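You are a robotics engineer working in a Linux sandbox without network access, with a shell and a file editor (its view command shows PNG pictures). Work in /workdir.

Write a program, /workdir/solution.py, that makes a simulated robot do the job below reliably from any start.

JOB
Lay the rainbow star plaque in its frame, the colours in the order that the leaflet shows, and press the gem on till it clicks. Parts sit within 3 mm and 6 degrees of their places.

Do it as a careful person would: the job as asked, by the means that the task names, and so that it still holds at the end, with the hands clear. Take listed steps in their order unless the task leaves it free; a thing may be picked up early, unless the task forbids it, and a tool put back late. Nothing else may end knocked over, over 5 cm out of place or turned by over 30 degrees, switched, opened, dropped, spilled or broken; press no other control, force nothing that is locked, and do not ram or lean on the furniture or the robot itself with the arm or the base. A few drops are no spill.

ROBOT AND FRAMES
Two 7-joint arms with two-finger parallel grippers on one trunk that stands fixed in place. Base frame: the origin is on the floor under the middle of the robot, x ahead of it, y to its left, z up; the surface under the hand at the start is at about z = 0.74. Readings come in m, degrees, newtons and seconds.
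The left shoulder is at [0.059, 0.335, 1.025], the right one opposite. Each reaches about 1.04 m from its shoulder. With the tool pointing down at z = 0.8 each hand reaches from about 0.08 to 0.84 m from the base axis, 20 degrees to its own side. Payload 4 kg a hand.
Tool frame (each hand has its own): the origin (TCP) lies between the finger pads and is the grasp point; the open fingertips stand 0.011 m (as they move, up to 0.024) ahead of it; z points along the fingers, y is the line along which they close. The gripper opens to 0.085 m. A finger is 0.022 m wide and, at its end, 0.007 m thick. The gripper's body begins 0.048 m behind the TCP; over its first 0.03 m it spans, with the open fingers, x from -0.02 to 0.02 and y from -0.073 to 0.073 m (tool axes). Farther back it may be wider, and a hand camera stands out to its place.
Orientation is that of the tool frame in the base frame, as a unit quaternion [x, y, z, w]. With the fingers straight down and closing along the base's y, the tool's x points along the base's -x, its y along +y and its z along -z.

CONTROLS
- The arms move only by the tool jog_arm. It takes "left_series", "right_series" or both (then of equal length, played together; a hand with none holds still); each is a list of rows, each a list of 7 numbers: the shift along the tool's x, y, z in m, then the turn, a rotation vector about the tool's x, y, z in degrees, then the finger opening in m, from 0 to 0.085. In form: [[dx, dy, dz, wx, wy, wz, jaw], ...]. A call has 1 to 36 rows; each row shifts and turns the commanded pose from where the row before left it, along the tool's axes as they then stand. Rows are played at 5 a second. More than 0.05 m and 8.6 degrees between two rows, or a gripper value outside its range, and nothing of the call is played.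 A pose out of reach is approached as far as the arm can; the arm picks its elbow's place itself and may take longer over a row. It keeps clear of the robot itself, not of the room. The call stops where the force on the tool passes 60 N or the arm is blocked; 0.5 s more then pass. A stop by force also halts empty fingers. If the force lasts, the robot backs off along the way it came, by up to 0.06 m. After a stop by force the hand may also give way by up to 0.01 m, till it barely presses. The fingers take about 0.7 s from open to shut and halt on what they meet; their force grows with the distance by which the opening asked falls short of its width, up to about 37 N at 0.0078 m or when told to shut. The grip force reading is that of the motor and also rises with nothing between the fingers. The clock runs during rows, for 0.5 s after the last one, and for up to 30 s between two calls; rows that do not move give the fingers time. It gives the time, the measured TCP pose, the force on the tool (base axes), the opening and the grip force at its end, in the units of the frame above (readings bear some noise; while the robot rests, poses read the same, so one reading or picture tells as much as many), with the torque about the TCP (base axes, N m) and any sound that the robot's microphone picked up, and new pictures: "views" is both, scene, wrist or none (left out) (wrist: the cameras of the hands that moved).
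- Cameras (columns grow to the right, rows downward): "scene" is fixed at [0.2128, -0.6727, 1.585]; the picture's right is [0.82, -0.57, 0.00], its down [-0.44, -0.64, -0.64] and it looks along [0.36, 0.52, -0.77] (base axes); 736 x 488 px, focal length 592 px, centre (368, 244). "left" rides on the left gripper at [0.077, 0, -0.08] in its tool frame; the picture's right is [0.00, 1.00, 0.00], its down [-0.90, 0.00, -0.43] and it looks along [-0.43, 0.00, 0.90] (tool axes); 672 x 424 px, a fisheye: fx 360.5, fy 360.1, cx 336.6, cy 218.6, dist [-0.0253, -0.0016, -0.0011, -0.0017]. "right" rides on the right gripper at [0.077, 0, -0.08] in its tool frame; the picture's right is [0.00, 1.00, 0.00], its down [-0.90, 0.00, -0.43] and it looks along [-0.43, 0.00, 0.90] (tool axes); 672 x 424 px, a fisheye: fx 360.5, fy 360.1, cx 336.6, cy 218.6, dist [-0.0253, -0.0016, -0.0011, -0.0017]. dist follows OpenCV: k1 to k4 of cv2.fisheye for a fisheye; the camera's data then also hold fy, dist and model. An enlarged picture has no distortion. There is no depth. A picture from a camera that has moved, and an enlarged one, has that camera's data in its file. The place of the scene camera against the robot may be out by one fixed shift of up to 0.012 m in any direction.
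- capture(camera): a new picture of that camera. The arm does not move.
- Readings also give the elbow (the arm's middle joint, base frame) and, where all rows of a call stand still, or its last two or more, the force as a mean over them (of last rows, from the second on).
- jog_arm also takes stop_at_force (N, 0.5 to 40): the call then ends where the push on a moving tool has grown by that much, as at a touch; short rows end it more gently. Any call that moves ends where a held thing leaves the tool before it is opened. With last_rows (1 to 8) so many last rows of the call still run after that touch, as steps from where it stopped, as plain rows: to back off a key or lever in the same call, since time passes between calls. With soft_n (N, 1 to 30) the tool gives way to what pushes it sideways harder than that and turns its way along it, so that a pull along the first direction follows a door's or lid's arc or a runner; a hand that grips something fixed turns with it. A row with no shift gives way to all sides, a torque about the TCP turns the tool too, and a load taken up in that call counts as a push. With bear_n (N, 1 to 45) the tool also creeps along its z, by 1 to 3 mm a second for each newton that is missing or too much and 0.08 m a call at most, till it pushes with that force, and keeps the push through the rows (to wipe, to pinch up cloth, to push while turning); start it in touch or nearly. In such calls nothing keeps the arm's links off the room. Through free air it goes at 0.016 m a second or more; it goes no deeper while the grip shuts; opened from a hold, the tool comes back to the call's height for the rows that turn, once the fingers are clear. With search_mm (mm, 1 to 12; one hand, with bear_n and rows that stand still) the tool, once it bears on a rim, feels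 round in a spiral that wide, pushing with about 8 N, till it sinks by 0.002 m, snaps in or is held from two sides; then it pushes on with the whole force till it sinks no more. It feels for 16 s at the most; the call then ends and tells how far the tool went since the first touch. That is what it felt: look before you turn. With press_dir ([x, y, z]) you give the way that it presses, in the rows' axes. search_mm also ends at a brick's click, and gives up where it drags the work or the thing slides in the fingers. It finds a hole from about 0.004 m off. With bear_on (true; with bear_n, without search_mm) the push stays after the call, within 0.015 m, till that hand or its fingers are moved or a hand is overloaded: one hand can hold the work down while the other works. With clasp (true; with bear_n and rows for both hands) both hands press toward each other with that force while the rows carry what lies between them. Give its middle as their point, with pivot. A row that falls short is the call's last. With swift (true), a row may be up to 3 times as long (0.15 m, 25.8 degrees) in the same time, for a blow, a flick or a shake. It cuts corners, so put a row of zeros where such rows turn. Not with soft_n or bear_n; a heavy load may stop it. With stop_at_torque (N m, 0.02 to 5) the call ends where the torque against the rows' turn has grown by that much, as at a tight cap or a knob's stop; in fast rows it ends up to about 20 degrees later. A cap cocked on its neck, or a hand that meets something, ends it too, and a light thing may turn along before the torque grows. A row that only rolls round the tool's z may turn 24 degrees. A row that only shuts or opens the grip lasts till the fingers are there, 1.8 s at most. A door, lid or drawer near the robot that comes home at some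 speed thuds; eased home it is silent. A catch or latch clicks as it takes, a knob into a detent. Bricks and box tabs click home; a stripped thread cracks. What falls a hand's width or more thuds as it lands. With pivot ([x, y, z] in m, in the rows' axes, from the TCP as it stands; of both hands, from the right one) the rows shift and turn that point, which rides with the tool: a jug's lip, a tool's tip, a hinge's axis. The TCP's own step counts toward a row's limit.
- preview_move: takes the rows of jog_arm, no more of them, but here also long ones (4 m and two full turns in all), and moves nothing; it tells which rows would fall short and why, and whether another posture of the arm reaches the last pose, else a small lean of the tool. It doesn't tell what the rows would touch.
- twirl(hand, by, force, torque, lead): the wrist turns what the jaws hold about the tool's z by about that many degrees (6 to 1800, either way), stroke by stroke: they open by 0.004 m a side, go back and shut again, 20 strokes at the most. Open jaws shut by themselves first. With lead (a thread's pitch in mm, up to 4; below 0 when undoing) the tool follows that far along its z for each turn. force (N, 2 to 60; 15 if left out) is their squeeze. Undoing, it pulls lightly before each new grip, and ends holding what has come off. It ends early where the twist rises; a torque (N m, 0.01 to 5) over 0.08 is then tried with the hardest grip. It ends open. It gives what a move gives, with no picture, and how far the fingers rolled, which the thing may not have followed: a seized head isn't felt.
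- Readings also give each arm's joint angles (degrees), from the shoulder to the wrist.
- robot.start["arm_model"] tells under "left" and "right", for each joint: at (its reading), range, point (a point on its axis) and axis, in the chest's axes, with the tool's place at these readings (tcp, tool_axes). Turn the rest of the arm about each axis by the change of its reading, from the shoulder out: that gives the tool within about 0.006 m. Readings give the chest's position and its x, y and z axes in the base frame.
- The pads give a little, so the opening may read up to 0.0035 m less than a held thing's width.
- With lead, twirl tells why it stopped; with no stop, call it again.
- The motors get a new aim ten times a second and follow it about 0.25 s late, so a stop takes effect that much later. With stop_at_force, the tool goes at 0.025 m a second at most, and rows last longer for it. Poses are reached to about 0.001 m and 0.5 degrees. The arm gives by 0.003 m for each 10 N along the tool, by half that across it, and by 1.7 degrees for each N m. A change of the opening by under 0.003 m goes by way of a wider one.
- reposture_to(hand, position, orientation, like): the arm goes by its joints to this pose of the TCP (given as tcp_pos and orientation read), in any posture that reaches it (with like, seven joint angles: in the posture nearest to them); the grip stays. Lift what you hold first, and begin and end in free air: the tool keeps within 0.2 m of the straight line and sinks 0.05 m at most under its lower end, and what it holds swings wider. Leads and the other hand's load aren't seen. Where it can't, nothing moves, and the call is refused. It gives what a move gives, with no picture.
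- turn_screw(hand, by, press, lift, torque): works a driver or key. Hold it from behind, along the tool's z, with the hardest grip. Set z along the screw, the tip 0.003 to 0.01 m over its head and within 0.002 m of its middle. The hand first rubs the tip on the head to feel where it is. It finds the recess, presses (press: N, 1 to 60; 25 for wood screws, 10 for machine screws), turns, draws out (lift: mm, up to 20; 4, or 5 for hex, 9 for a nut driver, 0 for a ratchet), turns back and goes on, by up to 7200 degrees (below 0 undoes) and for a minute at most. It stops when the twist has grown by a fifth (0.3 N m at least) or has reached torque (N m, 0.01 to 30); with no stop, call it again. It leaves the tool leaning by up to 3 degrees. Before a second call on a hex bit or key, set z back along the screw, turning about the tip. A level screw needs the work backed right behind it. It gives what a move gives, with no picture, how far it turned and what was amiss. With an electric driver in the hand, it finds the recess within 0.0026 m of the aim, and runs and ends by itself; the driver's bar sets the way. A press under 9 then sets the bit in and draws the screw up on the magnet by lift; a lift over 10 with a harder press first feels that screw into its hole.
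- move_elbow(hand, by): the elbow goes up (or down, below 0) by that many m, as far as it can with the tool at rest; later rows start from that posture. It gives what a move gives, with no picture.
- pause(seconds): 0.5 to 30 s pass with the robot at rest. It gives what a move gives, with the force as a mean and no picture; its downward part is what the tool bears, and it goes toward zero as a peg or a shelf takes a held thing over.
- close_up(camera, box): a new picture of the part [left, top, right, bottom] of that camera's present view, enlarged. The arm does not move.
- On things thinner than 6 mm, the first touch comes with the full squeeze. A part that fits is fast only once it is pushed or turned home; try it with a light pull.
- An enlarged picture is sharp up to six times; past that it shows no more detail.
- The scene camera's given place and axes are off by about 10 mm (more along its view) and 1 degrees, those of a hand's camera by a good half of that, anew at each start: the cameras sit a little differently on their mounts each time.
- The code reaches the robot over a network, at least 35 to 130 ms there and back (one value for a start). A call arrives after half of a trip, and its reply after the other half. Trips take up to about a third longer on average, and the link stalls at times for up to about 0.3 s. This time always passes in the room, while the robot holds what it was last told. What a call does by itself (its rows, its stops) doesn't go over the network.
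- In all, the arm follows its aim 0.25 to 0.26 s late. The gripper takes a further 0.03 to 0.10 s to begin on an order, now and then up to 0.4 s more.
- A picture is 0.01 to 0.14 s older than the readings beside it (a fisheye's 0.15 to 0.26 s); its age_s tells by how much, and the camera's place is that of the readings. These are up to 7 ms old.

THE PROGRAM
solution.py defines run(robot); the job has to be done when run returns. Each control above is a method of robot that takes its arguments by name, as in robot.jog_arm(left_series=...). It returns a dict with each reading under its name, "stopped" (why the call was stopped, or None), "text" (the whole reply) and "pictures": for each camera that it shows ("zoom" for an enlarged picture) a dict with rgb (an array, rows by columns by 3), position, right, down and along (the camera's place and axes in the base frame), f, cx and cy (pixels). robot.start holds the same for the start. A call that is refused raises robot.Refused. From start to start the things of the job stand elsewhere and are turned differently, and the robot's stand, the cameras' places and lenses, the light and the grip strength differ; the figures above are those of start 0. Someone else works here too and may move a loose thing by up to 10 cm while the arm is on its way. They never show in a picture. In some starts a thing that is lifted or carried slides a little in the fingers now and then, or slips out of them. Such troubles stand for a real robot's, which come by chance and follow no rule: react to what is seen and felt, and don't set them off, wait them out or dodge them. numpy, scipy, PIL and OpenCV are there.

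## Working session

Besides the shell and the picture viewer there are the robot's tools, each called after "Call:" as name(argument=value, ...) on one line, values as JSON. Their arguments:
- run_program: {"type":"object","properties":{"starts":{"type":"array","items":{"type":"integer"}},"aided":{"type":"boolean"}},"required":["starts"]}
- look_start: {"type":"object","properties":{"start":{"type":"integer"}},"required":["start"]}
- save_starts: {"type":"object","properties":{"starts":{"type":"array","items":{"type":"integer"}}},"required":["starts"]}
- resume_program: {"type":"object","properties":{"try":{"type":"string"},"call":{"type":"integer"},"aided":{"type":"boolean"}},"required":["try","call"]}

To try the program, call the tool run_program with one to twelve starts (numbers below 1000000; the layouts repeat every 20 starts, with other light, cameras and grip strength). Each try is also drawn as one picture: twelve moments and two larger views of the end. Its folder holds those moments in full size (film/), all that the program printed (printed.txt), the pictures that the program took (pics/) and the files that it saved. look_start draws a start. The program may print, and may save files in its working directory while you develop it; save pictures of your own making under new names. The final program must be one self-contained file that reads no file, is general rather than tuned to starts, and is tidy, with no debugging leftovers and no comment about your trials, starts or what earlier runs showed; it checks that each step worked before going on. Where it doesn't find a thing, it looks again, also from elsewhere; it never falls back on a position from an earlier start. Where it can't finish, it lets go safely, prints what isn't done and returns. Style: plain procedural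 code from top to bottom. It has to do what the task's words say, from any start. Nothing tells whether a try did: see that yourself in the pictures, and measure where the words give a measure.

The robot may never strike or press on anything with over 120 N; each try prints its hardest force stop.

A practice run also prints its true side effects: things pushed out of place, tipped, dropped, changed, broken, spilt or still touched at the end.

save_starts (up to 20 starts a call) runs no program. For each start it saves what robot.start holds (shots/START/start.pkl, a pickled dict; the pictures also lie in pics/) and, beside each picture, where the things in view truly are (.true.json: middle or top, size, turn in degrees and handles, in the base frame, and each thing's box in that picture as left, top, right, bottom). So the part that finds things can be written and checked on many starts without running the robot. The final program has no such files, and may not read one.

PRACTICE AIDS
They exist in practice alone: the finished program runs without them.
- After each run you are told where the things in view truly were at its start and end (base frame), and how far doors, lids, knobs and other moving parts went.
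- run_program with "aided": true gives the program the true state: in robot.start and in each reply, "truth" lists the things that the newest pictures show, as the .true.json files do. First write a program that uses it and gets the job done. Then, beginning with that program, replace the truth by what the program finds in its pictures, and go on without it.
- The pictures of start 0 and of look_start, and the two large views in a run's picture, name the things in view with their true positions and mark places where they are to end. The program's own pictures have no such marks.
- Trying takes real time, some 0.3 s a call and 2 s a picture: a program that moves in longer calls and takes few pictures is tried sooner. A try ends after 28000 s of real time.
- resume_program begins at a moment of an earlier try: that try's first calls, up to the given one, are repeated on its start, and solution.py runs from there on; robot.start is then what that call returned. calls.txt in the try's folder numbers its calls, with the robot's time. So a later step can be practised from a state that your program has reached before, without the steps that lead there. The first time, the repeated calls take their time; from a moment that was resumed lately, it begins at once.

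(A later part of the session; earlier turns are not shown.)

```bash
cd /workdir && sed -n 1,420p solution.py
```

```text
"""Lay the rainbow star plaque in its frame and press the gem on.

The hand cameras survey the table, read the leaflet and are calibrated on the frame.
Each part is then picked up, measured in the fingers, lowered by touch and checked.
A part that slips or sits wrongly is located from three sides, set down flat and laid again.
Lengths are in metres, angles in degrees.
"""
import contextlib
import functools
import itertools
import re
from types import SimpleNamespace

import cv2
import numpy as np
from scipy.ndimage import gaussian_filter1d, map_coordinates
from scipy.optimize import differential_evolution, least_squares
from scipy.spatial import ConvexHull
from scipy.spatial.transform import Rotation

SIDE = {"left": 1, "right": -1}

TABLE = 0.740
FLOOR = TABLE + 0.010
RIM = TABLE + 0.015
PIN_TOP = TABLE + 0.038
FRAME_OUTER, FRAME_INNER = 0.0814, 0.0696
STAR_RADIUS, WHITE_RADIUS = 0.03464, 0.0605
TILE_WIDTH, GEM_WIDTH = 0.0341, 0.0255
TILE = np.array([[0.0306, -0.0016], [0.0306, 0.0016], [0, 0.0192],
                 [-0.0306, 0.0016], [-0.0306, -0.0016], [0, -0.0192]])
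LEAFLET_LEAN, LEAFLET_HEIGHT, LEAFLET_DEPTH = 27.0, 0.27, 0.20

HUES = {"red": (0, 12), "orange": (26, 11), "yellow": (55, 16), "green": (115, 30),
        "blue": (215, 25), "purple": (275, 25), "pink": (330, 14)}
RAINBOW = [colour for colour in HUES if colour != "pink"]
HEIGHT = {"white": 0.013, "pink": 0.016, **dict.fromkeys(RAINBOW, 0.021)}

MAP_ORIGIN, MAP_SIZE = np.array([0.15, -0.70]), np.array([0.96, 1.40])
PLAN_STEP, MAP_STEP = 0.002, 0.001

WRIST_TO_TCP = 0.309
REACH = (0.30, 0.718)
TRUNK_ROOM = 0.29
SWING = (2.0, 338.0)
POSTURE = [-20, 25, -50, 82, 18, 85, 145]
CARRY = TABLE + 0.046
HOVER = 0.07
PICK_GAP, LET_GO_GAP = 0.014, 0.007
MOST_MISHAPS, MOST_TRIES = 30, 8
MOST_DROP = {"white": 0.0028, "pink": 0.0}
LEANS = list(itertools.product(range(-48, 25, 4), range(-45, 46, 15)))
NUDGES = [(0, 0), (0, 0), (-0.5, 0), (0, 0.7), (0, -0.7), (0.7, 0), (-0.5, 1.2), (-0.5, -1.2)]
SURVEY_SPOTS = [(0.42, 0.22, -10), (0.56, 0.22, 12)]
SEARCH_SPOTS = [(0.56, 0.05, 10), (0.58, 0.38, 12), (0.40, 0.02, -10), (0.40, 0.40, -10)]


class Mishap(Exception):
    """A step that didn't work and has to be begun again."""


# ---------------------------------------------------------------- geometry

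def turn(axis, angle):
    return Rotation.from_euler(axis, angle, degrees=True).as_matrix()


def heading(angle):
    return np.array([np.cos(np.radians(angle)), np.sin(np.radians(angle)), 0.0])


def bearing(vector):
    return np.degrees(np.arctan2(vector[1], vector[0]))


def wrap(angle, period=360.0):
    return (angle + period / 2) % period - period / 2


def polygon(apothem, sides):
    angles = (np.arange(sides) + 0.5) * 360 / sides
    return np.array([heading(a)[:2] for a in angles]) * apothem / np.cos(np.pi / sides)


def solid(*rings):
    """Corners of a body made of (outline, height) rings, the top ring first."""
    return np.array([[[x, y, z] for x, y in outline] for outline, z in rings])


@functools.lru_cache(maxsize=None)
def shape_of(kind):
    """Corners of a thing, about the middle of its underside."""
    if kind == "frame":
        return solid((polygon(FRAME_OUTER, 6), RIM - TABLE), (polygon(FRAME_OUTER, 6), 0))
    if kind == "pink":
        return solid((polygon(0.0069, 16), HEIGHT[kind]), (polygon(0.012, 16), 0.0102), (polygon(0.0116, 16), 0))
    return solid((TILE, HEIGHT[kind]), (TILE, 0))


def placed(points, place):
    """Points of a flat-lying thing in the base frame; a place is x, y, z of its underside and its turn."""
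    return points @ turn("z", place[3]).T + place[:3]


def posed(kind, middle, axes):
    """Corners of a part that is turned any way about its middle."""
    return (shape_of(kind) - [0, 0, HEIGHT[kind] / 2]) @ axes.T + middle


def slant(kind, upward):
    """How far a part is from lying flat, given the upward share of its own z. A tile may lie on either face."""
    return np.degrees(np.arccos(np.clip(upward if kind == "pink" else abs(upward), -1, 1)))


def within(frame, place):
    """A place given in the frame's own axes, in the base frame."""
    return np.r_[placed(place[:3], frame), frame[3] + place[3]]


def relative(frame, place):
    return np.r_[(place[:3] - frame[:3]) @ turn("z", frame[3]), place[3] - frame[3]]


def gap(a, b):
    return float(np.hypot(a[0] - b[0], a[1] - b[1]))


# ---------------------------------------------------------------- pictures

def picture_axes(picture):
    axes = np.array([picture["right"], picture["down"], picture["along"]], float).T
    return Rotation.from_matrix(axes).as_matrix()


def make_arm(hand, start):
    picture = start["pictures"][hand]
    tool = Rotation.from_quat(start[hand + "_orientation"]).as_matrix()
    return SimpleNamespace(
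        hand=hand, shoulder=np.array(start["chest position"]) + start["arm_model"][hand]["point"][1],
        camera_place=(np.array(picture["position"]) - start[hand + "_tcp_pos"]) @ tool,
        camera_axes=tool.T @ picture_axes(picture), lens=picture, mount=np.zeros(6), cast=np.ones(3),
        pose=None, aim=None, jaw=start[hand + "_gripper_width"], load=None, reading=start, view=None)


def make_view(arm, picture):
    """A picture with the pose of the tool that took it."""
    return SimpleNamespace(arm=arm, picture=picture, tcp=np.array(arm.reading[arm.hand + "_tcp_pos"]),
                           tool=picture_axes(picture) @ arm.camera_axes.T,
                           rgb=picture["rgb"].astype(np.float32) / 255, hidden=np.zeros(picture["rgb"].shape[:2]))


def camera_pose(view):
    arm = view.arm
    axes = view.tool @ arm.camera_axes
    return (view.tcp + view.tool @ arm.camera_place + axes @ arm.mount[:3],
            axes @ Rotation.from_rotvec(arm.mount[3:]).as_matrix())


def project(view, points):
    origin, axes = camera_pose(view)
    rays, lens = (points - origin) @ axes, view.picture
    if "dist" not in lens:
        return rays[..., :2] / np.maximum(rays[..., 2:], 1e-6) * lens["f"] + [lens["cx"], lens["cy"]]
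    across = np.hypot(rays[..., 0], rays[..., 1]) + 1e-9
    angle = np.minimum(np.arctan2(across, rays[..., 2]), 1.3)
    bent = angle * np.polyval([*lens["dist"][::-1], 1.0], angle ** 2)
    return rays[..., :2] * (bent / across)[..., None] * [lens["f"], lens["fy"]] + [lens["cx"], lens["cy"]]


def cast_on(view, points, z):
    """Where the lines of sight through points meet the level z."""
    origin = camera_pose(view)[0]
    return (origin + (points - origin) * (z - origin[2]) / (points[..., 2:] - origin[2]))[..., :2]


def colours_at(view, points):
    """White-balanced colours at a grid of points; black where the picture doesn't show them."""
    pixels = project(view, points).astype(np.float32)
    return cv2.remap(view.rgb / view.arm.cast.astype(np.float32), pixels[..., 0], pixels[..., 1], cv2.INTER_LINEAR)


def map_grid(step, z):
    x, y = (origin + step * np.arange(round(size / step)) for origin, size in zip(MAP_ORIGIN, MAP_SIZE))
    return np.stack(np.broadcast_arrays(x[:, None], y[None, :], z), -1)


def fill(layer, corners, step, value=1):
    """Paint the convex hull of corners into a layer whose first cell lies at zero."""
    hull = cv2.convexHull(np.round(corners[:, 1::-1] / step * 16).astype(np.int32))
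    return cv2.fillConvexPoly(layer, hull, value, shift=4)


def masked(view, bodies, level):
    """A copy of a view, marked where the bodies hide what lies at this level."""
    hidden = np.zeros(view.hidden.shape, np.uint8)
    for corners in bodies:
        if corners[..., 2].max() > level + 0.002:
            fill(hidden, project(view, np.maximum(corners.reshape(-1, 3), [-np.inf, -np.inf, level]))[:, ::-1], 1)
    return SimpleNamespace(**{**vars(view), "hidden": cv2.dilate(hidden, disc(2))})


def disc(radius):
    return cv2.getStructuringElement(cv2.MORPH_ELLIPSE, (2 * radius + 1, 2 * radius + 1))


def balance_white(view):
    """Take the camera's colour cast from the table, which is grey and fills most of the view."""
    view.arm.cast = np.ones(3)
    colours = colours_at(view, map_grid(0.01, TABLE)[10:60, 40:100]).reshape(-1, 3)
    colours = colours[colours.min(1) > 0.2]
    view.arm.cast = np.median(colours / colours.mean(1, keepdims=True), 0)


def colour_masks(rgb):
    hue, saturation, value = cv2.split(cv2.cvtColor(rgb, cv2.COLOR_RGB2HSV))
    strong = (saturation > 0.27) & (value > 0.12)
    masks = {colour: strong & (abs(wrap(hue - middle)) < spread) for colour, (middle, spread) in HUES.items()}
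    masks["brown"] = (saturation > 0.2) & (abs(hue - 22) < 18)
    masks["wood"] = masks["brown"] & ((hue > 29) | (saturation < 0.5))
    masks["pale"] = (saturation < 0.2) & (value > 0.25)
    masks["grey"] = (saturation < 0.1) & (value > 0.25)
    masks["dark"] = value < 0.25
    masks["strong"] = (saturation > 0.32) & (value > 0.12)
    return masks


def plan_view(view, z):
    """The picture redrawn as seen from straight above, with its colour masks."""
    rgb = colours_at(view, map_grid(PLAN_STEP, z))
    return rgb, colour_masks(rgb)


# ---------------------------------------------------------------- fitting edges

def edge_samples(view, corners, spacing):
    """Weights that give points, and directions, along the visible edges of a convex body."""
    flat, middles = corners.reshape(-1, 3), corners.mean(1)
    rings = np.arange(len(flat)).reshape(corners.shape[:2])
    loops = [rings[0] if (camera_pose(view)[0] - middles[0]) @ (middles[0] - middles[-1]) > 0 else rings[-1],
             cv2.convexHull(project(view, flat).astype(np.float32), returnPoints=False)[:, 0]]
    pairs = {tuple(sorted(pair)) for loop in loops for pair in zip(loop, np.roll(loop, 1))}
    unit, points, along = np.eye(len(flat)), [], []
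    for a, b in sorted(pairs):
        count = max(1, int(np.linalg.norm(flat[a] - flat[b]) / spacing))
        for share in (np.arange(count) + 1) / (count + 1):
            points.append(unit[a] + share * (unit[b] - unit[a]))
            along.append(unit[b] - unit[a])
    return np.array(points), np.array(along)


def find_edges(view, corners, reach):
    """Search across each visible edge of a body, up to reach, for the sharpest change of colour."""
    flat = corners.reshape(-1, 3)
    weights, along = edge_samples(view, corners, np.ptp(flat[:, :2], axis=0).max() / 24)
    points = weights @ flat
    pixels = project(view, points)
    tangents = project(view, points + 0.01 * along @ flat) - pixels
    tangents /= np.linalg.norm(tangents, axis=1, keepdims=True)
    normals = tangents[:, ::-1] * [1, -1]
    scale = view.picture["f"] / np.linalg.norm(points.mean(0) - camera_pose(view)[0])
    blur = max(0.6, 0.0002 * scale)
    step, span = blur / 2, max(reach * scale, 1.5)
    offsets = np.arange(-span - 3 * blur, span + 3 * blur, step)
    grid = (pixels[:, None, None] + offsets[:, None, None] * normals[:, None, None]
            + np.linspace(-2, 2, 5)[:, None] * blur * tangents[:, None, None])
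    profile = np.stack([map_coordinates(view.rgb[..., c], [grid[..., 1], grid[..., 0]], order=1).mean(2)
                        for c in range(3)], -1)
    change = np.linalg.norm(gaussian_filter1d(profile, 2, axis=1, order=1), axis=2) * 5
    peak = (change[:, 1:-1] > change[:, :-2]) & (change[:, 1:-1] >= change[:, 2:]) & (abs(offsets[1:-1]) <= span)
    best = np.argmax(change[:, 1:-1] * peak * (1 - 0.5 * (offsets[1:-1] / span) ** 2).clip(0), 1) + 1
    before, top, after = (change[np.arange(len(best)), best + k] for k in (-1, 0, 1))
    shift = offsets[best] + step * 0.5 * (before - after) / np.minimum(before - 2 * top + after, -1e-9)
    size = np.array(view.rgb.shape[1::-1]) - 1
    in_sight = map_coordinates(view.hidden, pixels.T[::-1], order=0) == 0
    pixels = pixels + np.where(peak.any(1), shift, 0)[:, None] * normals
    seen = in_sight & (map_coordinates(view.hidden, pixels.T[::-1], order=0) == 0)
    seen &= peak.any(1) & (top > 0.012) & ((grid > 0) & (grid < size)).all((1, 2, 3))
    return SimpleNamespace(view=view, weights=weights[seen], normals=normals[seen], pixels=pixels[seen], scale=scale,
                           sought=max(in_sight.sum(), len(seen) / 3))


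def misfit(edges, corners):
    """How far, in millimetres, the found edge points lie off a body's edges."""
    pixels = project(edges.view, edges.weights @ corners.reshape(-1, 3))
    return ((pixels - edges.pixels) * edges.normals).sum(1) / edges.scale * 1000


def fit_bodies(views, bodies_at, guess, spread, reaches):
    """Adjust the numbers that place some bodies, one for each view, till their edges lie on those in the pictures.

    Returns them, with the share of the edges that were seen where they belong."""
    guess, spread = np.array(guess, float), np.array(spread, float)

    def offsets(trial):
        bodies = bodies_at(guess + trial * spread)
        return np.concatenate([misfit(edges, corners) for edges, corners in zip(found, bodies)]) / blur

    def errors(trial):
        off = offsets(trial)
        return np.r_[np.sign(off) * np.sqrt(np.log1p(off ** 2)), trial]

    change = np.zeros(len(guess))
    for reach in reaches:
        found = [find_edges(view, corners, reach) for view, corners in zip(views, bodies_at(guess + change * spread))]
        if sum(len(edges.pixels) for edges in found) < 8:
            return guess, 0.0
        blur = max(0.2, 250 * reach, 400 / found[0].scale)
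        change = least_squares(errors, change, method="lm", max_nfev=25 * len(guess)).x
    return guess + change * spread, float((abs(offsets(change)) < 2).sum() / sum(edges.sought for edges in found))


def fit_flat(view, shape, place, reaches, spread=(0.005, 0.005, 8, 0.015)):
    """Fit a thing that lies flat at a known height; blur may make it look a little larger or smaller."""

    def bodies(numbers):
        return [placed(shape * [numbers[3], numbers[3], 1], np.insert(numbers[:3], 2, place[2]))]

    found, share = fit_bodies([view], bodies, np.r_[np.delete(place, 2), 1.0], spread, reaches)
    return np.insert(found[:3], 2, place[2]), share


# ---------------------------------------------------------------- finding things

def find_frame(view):
    """Where the frame seems to be, from its brown rim, or None. A camera's error shows as an error in height."""
    brown = plan_view(view, RIM)[1]["brown"].astype(np.float32)
    origin, matches = camera_pose(view)[0], []
    for scale, angle in itertools.product((0.92, 0.96, 1.0, 1.04, 1.08), range(-30, 30, 6)):
        bands = [fill(np.zeros((121, 121), np.float32),
                      polygon(apothem * scale, 6) @ turn("z", angle)[:2, :2].T + 60 * PLAN_STEP, PLAN_STEP)
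                 for apothem in (FRAME_INNER + 0.002, FRAME_OUTER, FRAME_OUTER + 0.002, FRAME_OUTER + 0.014)]
        rim, outside = bands[1] - bands[0], bands[3] - bands[2]
        score = cv2.filter2D(brown, -1, rim / rim.sum() - outside / outside.sum(), borderType=cv2.BORDER_CONSTANT)
        cell = np.unravel_index(score.argmax(), score.shape)
        middle = origin + (np.r_[MAP_ORIGIN + np.array(cell) * PLAN_STEP, RIM] - origin) / scale
        matches.append((score[cell], np.r_[middle - [0, 0, RIM - TABLE], angle]))
    fits = [fit_bodies([view], lambda place: [placed(shape_of("frame"), place)], guess, [0.005, 0.005, 0.008, 8],
                       (0.006, 0.004, 0.002, 0.001))
            for score, guess in sorted(matches, key=lambda match: match[0])[-3:] if score > 0.45]
    place, share = max(fits, key=lambda fit: fit[1], default=(None, 0))
    return place if share > 0.45 else None


def match_blob(view, kind, blob, level):
    """The place of a part on the table whose outline fits a blob of the plan view best, and how well."""
    shape = shape_of(kind)[0] if kind == "white" else shape_of(kind).reshape(-1, 3)
    cells = np.argwhere(blob)
    middle = np.r_[MAP_ORIGIN + cells.mean(0) * PLAN_STEP, level]
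    centre = cast_on(view, middle, TABLE + shape[:, 2].mean())
    low, high = cells.min(0), cells.max(0) + 1
    patch = blob[low[0]:high[0], low[1]:high[1]].astype(np.float32)
    best = (None, -1.0)
    for angle in [0] if kind == "pink" else range(0, 180, 6):
        outline = cast_on(view, placed(shape, np.r_[centre, TABLE, angle]), level) - middle[:2]
        inside = fill(np.zeros((61, 61), np.float32), outline * 0.95 + 30 * PLAN_STEP, PLAN_STEP)
        ring = cv2.dilate(inside, disc(3)) - cv2.dilate(inside, disc(1))
        score = cv2.filter2D(patch, -1, inside / inside.sum() - 0.7 * ring / ring.sum(), borderType=cv2.BORDER_CONSTANT)
        cell = np.unravel_index(score.argmax(), score.shape)
        if score[cell] > best[1]:
            best = (np.r_[centre + (low + cell - cells.mean(0)) * PLAN_STEP, TABLE, angle], score[cell])
    return best


def blobs_in(mask, least, most):
    mask = cv2.morphologyEx(mask.astype(np.uint8), cv2.MORPH_OPEN, disc(2))
    count, labels, stats, _ = cv2.connectedComponentsWithStats(mask)
    return [(labels == label).astype(np.uint8) for label in range(1, count)
            if least < stats[label, cv2.CC_STAT_AREA] < most]


def stands_out(view, place):
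    """The share of a white tile's top edge along which it is clearly lighter than what lies beyond."""
    top = shape_of("white")[0]
    outline = np.concatenate([np.linspace(a, b, 8)[1:-1] for a, b in zip(top[[1, 2, 4, 5]], top[[2, 3, 5, 0]])])
    outlines = np.array([outline * [size, size, 1] for size in (0.85, 1.15)])
    inside, outside = colours_at(view, placed(outlines, place)).min(2)
    return (inside > 1.12 * outside).mean()


def lightness(rgb, masks):
    """How light each cell of a plan view is, and how light the bare table is round it."""
    light = cv2.GaussianBlur(rgb.min(2), (0, 0), 0.7)
    usual = np.median(light[masks["grey"]]) if masks["grey"].any() else 1.0
    table = np.where(masks["pale"] & (light > 0.6 * usual), light, usual)
    return light, cv2.medianBlur((table.clip(0, 1) * 255).astype(np.uint8), 51) / 255


def find_parts(view, frame, leaflets):
    """The tiles and the gem that lie flat on the table, each with a score for how well it was seen."""
    level = TABLE + 0.011
    rgb, masks = plan_view(view, level)
    light, table = lightness(rgb, masks)
    darkest = np.maximum(cv2.morphologyEx(light, cv2.MORPH_OPEN, disc(13)), 0.15)
    limits = (1.14 * darkest, 1.3 * darkest, 1.5 * darkest, 1.12 * table, 1.3 * table)
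    layers = [("white", masks["pale"] & (light > limit)) for limit in limits]
    layers += [(colour, masks[colour]) for colour in RAINBOW]
    layers.append(("pink", cv2.morphologyEx(masks["pink"].astype(np.uint8), cv2.MORPH_CLOSE, disc(5))))
    parts = []
    for kind, mask in layers:
        for blob in blobs_in(mask, 70 if kind == "pink" else 200, 1500):
            place, overlap = match_blob(view, kind, blob, level)
            ring = cv2.dilate(blob, disc(7)) > cv2.dilate(blob, disc(3))
            if (overlap < 0.55 or (masks["strong"] | masks["dark"])[ring].mean() > 0.65
                    or gap(place, frame) < FRAME_OUTER + 0.02 or printed(view, leaflets, place)
                    or any(gap(place, part.place) < 0.02 for part in parts)
                    or kind == "white" and stands_out(view, place) < 0.55):
                continue
            place, share = fit_flat(view, shape_of(kind), place, (0.003, 0.002, 0.001))
            if kind == "white":
                share *= stands_out(view, place)
            if overlap * share > 0.47:
                distance = np.linalg.norm(place[:3] - camera_pose(view)[0])
                parts.append(SimpleNamespace(kind=kind, place=place, score=overlap * share / distance))
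    return parts


def covered_by(view, bodies):
    """The cells of a plan view at the rim's level in which the camera sees one of the bodies."""
    layer = np.zeros(np.round(MAP_SIZE / PLAN_STEP).astype(int), np.uint8)
    for corners in bodies:
```

```bash
cd /workdir && sed -n 420,800p solution.py
```

```text
    for corners in bodies:
        fill(layer, cast_on(view, corners.reshape(-1, 3), RIM) - MAP_ORIGIN, PLAN_STEP)
    return layer


def stray_evidence(view, kind, known, frame):
    """A plan view that is positive where a kind's colour shows outside the known bodies, negative where it doesn't."""
    rgb, masks = plan_view(view, RIM)
    if kind == "white":
        light, table = lightness(rgb, masks)
        on_frame = cv2.erode(covered_by(view, [placed(shape_of("frame"), frame)]), disc(1)) > 0
        own = masks["pale"] & (light > np.where(on_frame, 0.55, 1.12) * table)
        against = np.where(masks["pale"], -0.4, -1)
    else:
        own, against = masks[kind] & ~masks["wood"], -1
    hidden = masks["dark"] | own & (cv2.dilate(covered_by(view, known), disc(1)) > 0)
    return np.where(hidden, 0, np.where(own, 1, against)).astype(np.float32)


def fit_loose(views, kind, middle, axes):
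    """Fit a part that may be turned any way. Returns its middle, its axes and the share of its edges seen."""

    def turned(numbers):
        return Rotation.from_rotvec(numbers[3:], degrees=True).as_matrix() @ axes

    numbers, share = fit_bodies(views, lambda numbers: [posed(kind, numbers[:3], turned(numbers))] * len(views),
                                np.r_[middle, 0, 0, 0], [0.004] * 3 + [12] * 3, (0.004, 0.003, 0.002, 0.001, 0.001))
    return numbers[:3], turned(numbers), share


def fit_stray(views, evidence, kind, spot):
    """The middle and axes of a part that lies anyhow near a spot, and the share of its edges that were seen."""
    low = np.round((spot[:2] - MAP_ORIGIN) / PLAN_STEP).astype(int)
    patches = [np.pad(layer, 45)[low[0]:low[0] + 90, low[1]:low[1] + 90].copy() for layer in evidence]
    corner, origins = MAP_ORIGIN + (low - 45) * PLAN_STEP, [camera_pose(view)[0] for view in views]

    def mismatch(middle, axes, rings=None):
        corners = posed(kind, middle, axes)
        cost, corners = 1e5 * max(0.0, TABLE - corners[..., 2].min()), corners[:rings].reshape(-1, 3)
        for origin, patch in zip(origins, patches):
            outline = origin + (corners - origin) * (RIM - origin[2]) / (corners[:, 2:] - origin[2])
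            cost -= np.vdot(fill(np.zeros_like(patch), outline[:, :2] - corner, PLAN_STEP), patch)
        return cost

    def unpacked(numbers):
        return numbers[:3], Rotation.from_euler("XYZ", numbers[3:], degrees=True).as_matrix()

    def search(seed, lean, rings=None):
        bounds = [*(spot[:2, None] + [-0.025, 0.025]), (TABLE + 0.005, TABLE + 0.05), *[(-lean, lean)] * 2, (-100, 100)]
        return unpacked(differential_evolution(lambda numbers: mismatch(*unpacked(numbers), rings), bounds, seed=seed,
                                               popsize=10, maxiter=70, tol=0.003, polish=False).x)

    starts = [search(0, 45), search(1, 100), search(2, 100)]
    if kind == "white":
        # While it lies nearly flat, only its upper face looks white.
        starts += [search(3, 45, rings=1), search(4, 45, rings=1)]
    if kind == "pink":
        # The gem's outline tells little of how it leans.
        leans = [(0, 0), (0, 180), *itertools.product(range(0, 360, 30), (30, 60, 90, 120, 150))]
        starts += [(starts[0][0], turn("z", side) @ turn("y", lean)) for side, lean in leans]
    fits = [fit_loose(views, kind, *start) for start in starts]
    middle, axes, share = max(fits, key=lambda fit: fit[2] - mismatch(*fit[:2]) / 3000)
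    return middle, axes * [1, -1, -1] if kind != "pink" and axes[2, 2] < 0 else axes, share


def find_leaflets(view, frame):
    """The foot edges of the leaflets that stand beyond the work, each as its right and left end."""
    rgb, masks = plan_view(view, TABLE + 0.004)
    light = cv2.blur(np.log(rgb[..., 0] + 0.02), (5, 1))
    beyond = np.maximum(np.roll(light, -2, 0), np.roll(light, -3, 0))
    before = np.max([np.roll(light, k, 0) for k in (2, 4, 6)], 0)
    table = ~masks["strong"] & (light > np.median(light[masks["grey"]]) - 0.5)
    edge = (beyond - before > 0.1) & np.roll(masks["pale"], -3, 0) & np.roll(table, 5, 0)
    edge = cv2.morphologyEx(edge.astype(np.uint8), cv2.MORPH_CLOSE, np.ones((1, 5), np.uint8))
    edge = cv2.morphologyEx(edge, cv2.MORPH_OPEN, np.ones((1, 15), np.uint8))
    count, labels, stats, _ = cv2.connectedComponentsWithStats(edge)
    leaflets = []
    for label in range(1, count):
        if stats[label, cv2.CC_STAT_WIDTH] * PLAN_STEP > 0.12:
            x, y = (MAP_ORIGIN + np.argwhere(labels == label) * PLAN_STEP).T
            line, ends = np.polyfit(y, x, 1), np.array([y.min(), y.max()])
            if abs(line[0]) < 0.3 and np.std(x - np.polyval(line, y)) < 0.005 and x.mean() > frame[0]:
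                leaflets.append(np.c_[np.polyval(line, ends), ends, [TABLE, TABLE]])
    return leaflets


def leaflet_axes(leaflet):
    """Unit vectors along a leaflet's foot, away from its reader and up its sheet, and its width."""
    width = gap(*leaflet)
    along = (leaflet[1] - leaflet[0]) / width
    away = np.cross(along, [0, 0, 1.0])
    return along, away, away * np.sin(np.radians(LEAFLET_LEAN)) + [0, 0, np.cos(np.radians(LEAFLET_LEAN))], width


def printed(view, leaflets, place):
    """Whether what a view shows at a place is only a picture on a leaflet."""
    for leaflet in leaflets:
        along, _, up, width = leaflet_axes(leaflet)
        near, far = (np.array([camera_pose(view)[0], place[:3]]) - leaflet[0]) @ np.c_[along, np.cross(along, up)]
        if near[1] < 0 < far[1] and -0.01 < np.interp(0, [near[1], far[1]], [near[0], far[0]]) < width + 0.01:
            return True
    return False


def read_colours(view, leaflet):
    """The colours of the printed star, clockwise from its top, and how evenly they ring the gem."""
    along, _, up, width = leaflet_axes(leaflet)
    rows, columns = np.meshgrid(np.arange(0, 0.14, 0.001), np.arange(0, width, 0.001), indexing="ij")
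    masks = colour_masks(colours_at(view, leaflet[0] + rows[..., None] * up + columns[..., None] * along))
    upward, leftward = np.mgrid[-20:21, -20:21]
    ring = (abs(np.hypot(upward, leftward) - 15) < 4).astype(np.float32)
    shares = [cv2.filter2D(masks[c].astype(np.float32), -1, ring / ring.sum(), borderType=cv2.BORDER_CONSTANT)
              for c in RAINBOW]
    score = np.min(shares, 0) * 6
    row, column = np.unravel_index(score.argmax(), score.shape)
    clock = {}
    for colour in RAINBOW:
        patch = np.pad(masks[colour], 20)[row:row + 41, column:column + 41] * ring
        clock[colour] = (bearing([(patch * upward).sum(), -(patch * leftward).sum()]) + 30) % 360
    return score[row, column], sorted(RAINBOW, key=clock.get)


# ---------------------------------------------------------------- the hand and its room
# A pose is x, y, z of the TCP, the yaw of the hand, its tilt about the line that the fingers close along,
# and the roll of that line out of the level.

def tool_axes(pose):
    return Rotation.from_euler("ZXY", [pose[3], pose[5], -pose[4]], degrees=True).as_matrix() * [-1, 1, -1]


def moved(pose, shift):
    return pose + np.r_[shift, 0, 0, 0]


def raised(pose, height):
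    """A pose farther up, along the plane of the finger pads."""
    roll = np.radians(pose[5])
    return moved(pose, height * (heading(pose[3] - 90) * np.sin(roll) + [0, 0, np.cos(roll)]))


def swing_of(arm, pose):
    """How far the wrist is wound: the hand's yaw against the direction from the shoulder."""
    return SIDE[arm.hand] * (pose[3] - bearing(pose[:3] - arm.shoulder))


def with_swing(arm, position, swing, tilt=0.0, roll=0.0):
    return np.r_[position, bearing(position - arm.shoulder) + SIDE[arm.hand] * swing, tilt, roll]


def unwound(arm, pose):
    return with_swing(arm, pose[:3], swing_of(arm, pose) % 360, *pose[4:])


def wrist_of(pose):
    return pose[:3] - WRIST_TO_TCP * tool_axes(pose)[:, 2]


def stretch(arm, pose):
    return np.linalg.norm(wrist_of(pose) - arm.shoulder)


def reachable(arm, pose, slack=0):
    return (SWING[0] - 4 * slack <= swing_of(arm, pose) <= SWING[1] + 4 * slack
            and REACH[0] <= stretch(arm, pose) <= REACH[1] + 0.008 * slack and gap(wrist_of(pose), (0, 0)) > TRUNK_ROOM)


def fingertip(width):
    """How far the fingertips stand ahead of the TCP."""
    return np.interp(width, [0, 0.026, 0.034, 0.045, 0.060, 0.085], [0.0237, 0.024, 0.0233, 0.0217, 0.0189, 0.011])


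@functools.lru_cache(maxsize=None)
def hand_points(narrow, wide, slack=0.0):
    """Points on the outside of the hand, in tool axes, for all openings from narrow to wide."""
    tip, points = fingertip(narrow), []
    for x, side in itertools.product(np.linspace(-0.011 - slack, 0.011 + slack, 9), (-1, 1)):
        points += [[x, side * y, tip] for y in np.linspace(narrow / 2, wide / 2 + 0.007, 4)]
        points += [[x, side * narrow / 2, tip - 0.012], [x, side * (wide / 2 + 0.015), tip - 0.015]]
        points += [[1.7 * x, side * (wide / 2 + 0.031), z] for z in (-0.02, -0.05, -0.075)]
    for angle in range(0, 360, 15):
        points += [heading(angle) * 0.047 + [0, 0, z] for z in np.arange(-0.06, -0.31, -0.03)]
    for angle, rise in itertools.product(range(0, 360, 30), range(-60, 90, 30)):
        points.append(turn("z", angle) @ turn("y", rise) @ [0.032, 0, 0] + [0.085, 0, -0.095])
    return np.array(points)


def clearance(heights, points, pose):
    """How far the lowest of the hand's points stays above what stands under it."""
    world = points @ tool_axes(pose).T + pose[:3]
    cells = np.round((world[:, :2] - MAP_ORIGIN) / MAP_STEP).astype(int).clip(0, np.array(heights.shape) - 1)
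    return (world[:, 2] - heights[cells[:, 0], cells[:, 1]]).min()


def stamp(heights, corners, margin):
    """Raise the height map over a convex body and a margin round it."""
    corners = corners.reshape(-1, 3)
    grown = (corners[:, None, :2] + polygon(margin, 8)).reshape(-1, 2) - MAP_ORIGIN
    low = np.floor(grown.min(0) / MAP_STEP).astype(int).clip(0)
    high = np.ceil(grown.max(0) / MAP_STEP).astype(int).clip(0) + 1
    patch = heights[low[0]:high[0], low[1]:high[1]]
    if patch.size:
        covered = fill(np.zeros(patch.shape, np.uint8), grown - low * MAP_STEP, MAP_STEP) > 0
        patch[covered] = np.maximum(patch[covered], corners[:, 2].max())


def table_bodies(job, kind=None, without=None):
    """Corners of the parts, all or of one kind, that are known to lie on the table."""
    return [placed(shape_of(part.kind), part.place) for part in job.parts
            if part is not without and kind in (None, part.kind)]


def seated_bodies(job, frame, kind=None):
    """Corners of the parts, all or of one kind, that sit in the frame when it is at this place."""
    return [placed(shape_of(slot.kind), within(frame, slot.actual)) for slot in job.slots
            if slot.actual is not None and kind in (None, slot.kind)]


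def height_map(job, without=None):
    """The heights of all that is known to stand on the table, but for one part."""
    heights = job.scenery.copy()
    for corners in table_bodies(job, without=without):
        stamp(heights, corners, 0.003)
    for corners in seated_bodies(job, job.frame) + [placed(shape_of("frame"), job.frame)]:
        stamp(heights, corners, 0.001)
    stamp(heights, np.r_[job.frame[:2], PIN_TOP], 0.004)
    return heights


# ---------------------------------------------------------------- moving

def measured(arm):
    reading = arm.reading
    return (np.array(reading[arm.hand + "_tcp_pos"]),
            Rotation.from_quat(reading[arm.hand + "_orientation"]).as_matrix())


def opening(arm):
    return arm.reading[arm.hand + "_gripper_width"]


def path(arm, goals, pace=0.04):
    """Poses, one for each row, that take the hand through the goals; fast legs are eased in and out."""
    poses = []
    for start, end in zip([arm.pose, *goals], goals):
        first, last = (np.r_[pose[:3], swing_of(arm, pose), pose[4:]] for pose in (start, end))
        change = last - first
        turning = np.linalg.norm(change[3:]) + abs(end[3] - start[3] - SIDE[arm.hand] * change[3])
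        length = max(np.linalg.norm(change[:3]) / pace, turning / 7.5)
        rows = np.arange(np.ceil(length) + (3 if pace > 0.01 and length > 0.2 else 1))
        steps = np.minimum(rows + 1.5, rows[::-1] + 0.4).clip(0, 2.5) if pace > 0.01 else np.ones(len(rows))
        poses += [with_swing(arm, row[:3], *row[3:]) for row in first + np.outer(steps.cumsum() / steps.sum(), change)]
    return poses


def resume_from_reading(arm):
    position, axes = arm.aim = measured(arm)
    yaw, roll, pitch = Rotation.from_matrix(axes * [-1, 1, -1]).as_euler("ZXY", degrees=True)
    arm.pose = np.r_[position, arm.pose[3] + wrap(yaw - arm.pose[3]), -pitch, roll]


def series(arm, poses):
    """The argument of jog_arm that takes the hand through poses."""
    rows, (position, axes) = [], arm.aim
    for pose in poses:
        step = Rotation.from_matrix(axes.T @ tool_axes(pose)).as_rotvec(degrees=True)
        rows.append([float(v) for v in (*(pose[:3] - position) @ axes, *step, arm.jaw)])
        position, axes = pose[:3], tool_axes(pose)
    return {arm.hand + "_series": rows}


def can_follow(job, arm, *goals):
    """Ask the robot whether the arm, in its present posture, can take the hand through the goals."""
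    poses = path(arm, goals)
    return "fall short" not in job.robot.preview_move(**series(arm, poses[::-3][::-1]))["text"]


def play(job, arm, poses, jaw=None, look=False, **options):
    """Send the hand through poses. Returns why it was stopped, or None; a picture goes to arm.view."""
    arm.jaw = arm.jaw if jaw is None else jaw
    for first in range(0, len(poses), 36):
        batch, last = poses[first:first + 36], first + 36 >= len(poses)
        position, axes = batch[-1][:3], tool_axes(batch[-1])
        views = "wrist" if look and last else "none"
        arm.reading = job.robot.jog_arm(**series(arm, batch), views=views, **options)
        arm.view = make_view(arm, arm.reading["pictures"][arm.hand]) if views == "wrist" else None
        job.clicked |= bool(re.search("heard.*(snap|click)", arm.reading["text"]))
        stopped = arm.reading["stopped"] or ("out of reach" if "out of reach" in arm.reading["text"] else None)
        reached, turned = measured(arm)
        drift = Rotation.from_matrix(turned @ axes.T).as_rotvec()
        if stopped:
            if "left the tool" in stopped:
                arm.load = None
            arm.pose = min(batch, key=lambda pose: np.linalg.norm(pose[:3] - reached)
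                           + 0.1 * np.linalg.norm(tool_axes(pose) - turned))
            if "row's line" in stopped:
                arm.pose = np.r_[arm.pose[:2], reached[2], arm.pose[3:]]
                arm.aim = (arm.pose[:3], tool_axes(arm.pose))
            else:
                resume_from_reading(arm)
            return stopped
        # The rows are relative, so their sum is slowly drawn toward the readings; large errors count at once.
        trust, error = 0.1 if last and not options else 0.0, reached - position
        arm.aim = (position + trust * error * np.where(abs(error) > 0.0016, 6, [1, 1, 3]),
                   Rotation.from_rotvec(trust * drift).as_matrix() @ axes)
        arm.pose = batch[-1]
    return None


def move(job, arm, *goals, jaw=None, look=False, pace=0.04):
    trouble = play(job, arm, path(arm, goals, pace) + [goals[-1]] * (2 if look else 1), jaw, look)
    if trouble == "out of reach":
        job.balked.append((arm, goals[-1]))
    if trouble:
        raise Mishap(f"the {arm.hand} hand didn't get there: {trouble}")


def set_jaw(job, arm, jaw):
    play(job, arm, [arm.pose] * 2, min(jaw, 0.085))


def feel(job, arm, *goals, pace=0.0015):
    """Go slowly down through the goals till the hand touches. Returns how far it stayed above the last one."""
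    stopped = play(job, arm, path(arm, goals, pace), stop_at_force=3.0)
    return measured(arm)[0][2] - goals[-1][2] if stopped else 0.0


def travel(job, arm, goal, jaw=None, look=False):
    """Go to a pose through free air, drawing back to turn the hand if there is no room on the way."""
    if job.busy is not arm:
        park(job)
    job.busy = arm
    heights, width = height_map(job), arm.load.width if arm.load else arm.jaw if jaw is None else jaw
    points = hand_points(width, width)
    if arm.load:
        points = np.r_[points, held_corners(arm.load).reshape(-1, 3)]
    routes = [[goal]]
    for radius, rise in ((0.56, 0.0), (0.46, 0.0), (0.46, 0.15)):
        route = []
        for pose in (arm.pose, goal):
            out = (pose[:3] - arm.shoulder) * [1, 1, 0]
            spot = pose[:3] - out * max(0.0, 1 - radius / np.linalg.norm(out)) + [0, 0, rise]
            route.append(with_swing(arm, spot, swing_of(arm, pose), *pose[4:] * bool(arm.load)))
        routes.append(route + [goal])

    def room(route):
        return min(0.002, *(min(clearance(heights, points, pose), REACH[1] + 0.008 - stretch(arm, pose))
                            for pose in path(arm, route)))

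    route = next((route for route in routes if room(route) >= 0.002), None) or max(routes, key=room)
    move(job, arm, *route, jaw=jaw, look=look)


def rest_pose(arm):
    return with_swing(arm, np.array([0.38, 0.38 * SIDE[arm.hand], 1.05]), 20)


def straighten(job, arm):
    """Bring an arm to rest with its elbow out and its wrist unwound."""
    pose = rest_pose(arm)
    arm.reading = job.robot.reposture_to(hand=arm.hand, position=pose[:3].tolist(), like=POSTURE,
                                         orientation=Rotation.from_matrix(tool_axes(pose)).as_quat().tolist())
    arm.pose, arm.aim = pose, (pose[:3], tool_axes(pose))


def park(job):
    """Take the working arm out of the way, and undo what its posture has drifted."""
    if job.busy:
        with contextlib.suppress(Mishap):
            travel(job, job.busy, rest_pose(job.busy))
        straighten(job, job.busy)
        job.busy = None


# ---------------------------------------------------------------- surveying

def survey_pose(arm, x, y, tilt):
    pose = np.array([x, y * SIDE[arm.hand], 1.11, 0, 0, 0])
    return with_swing(arm, pose[:3], max(swing_of(arm, pose), 5.0), tilt)


def survey(job, spots):
```

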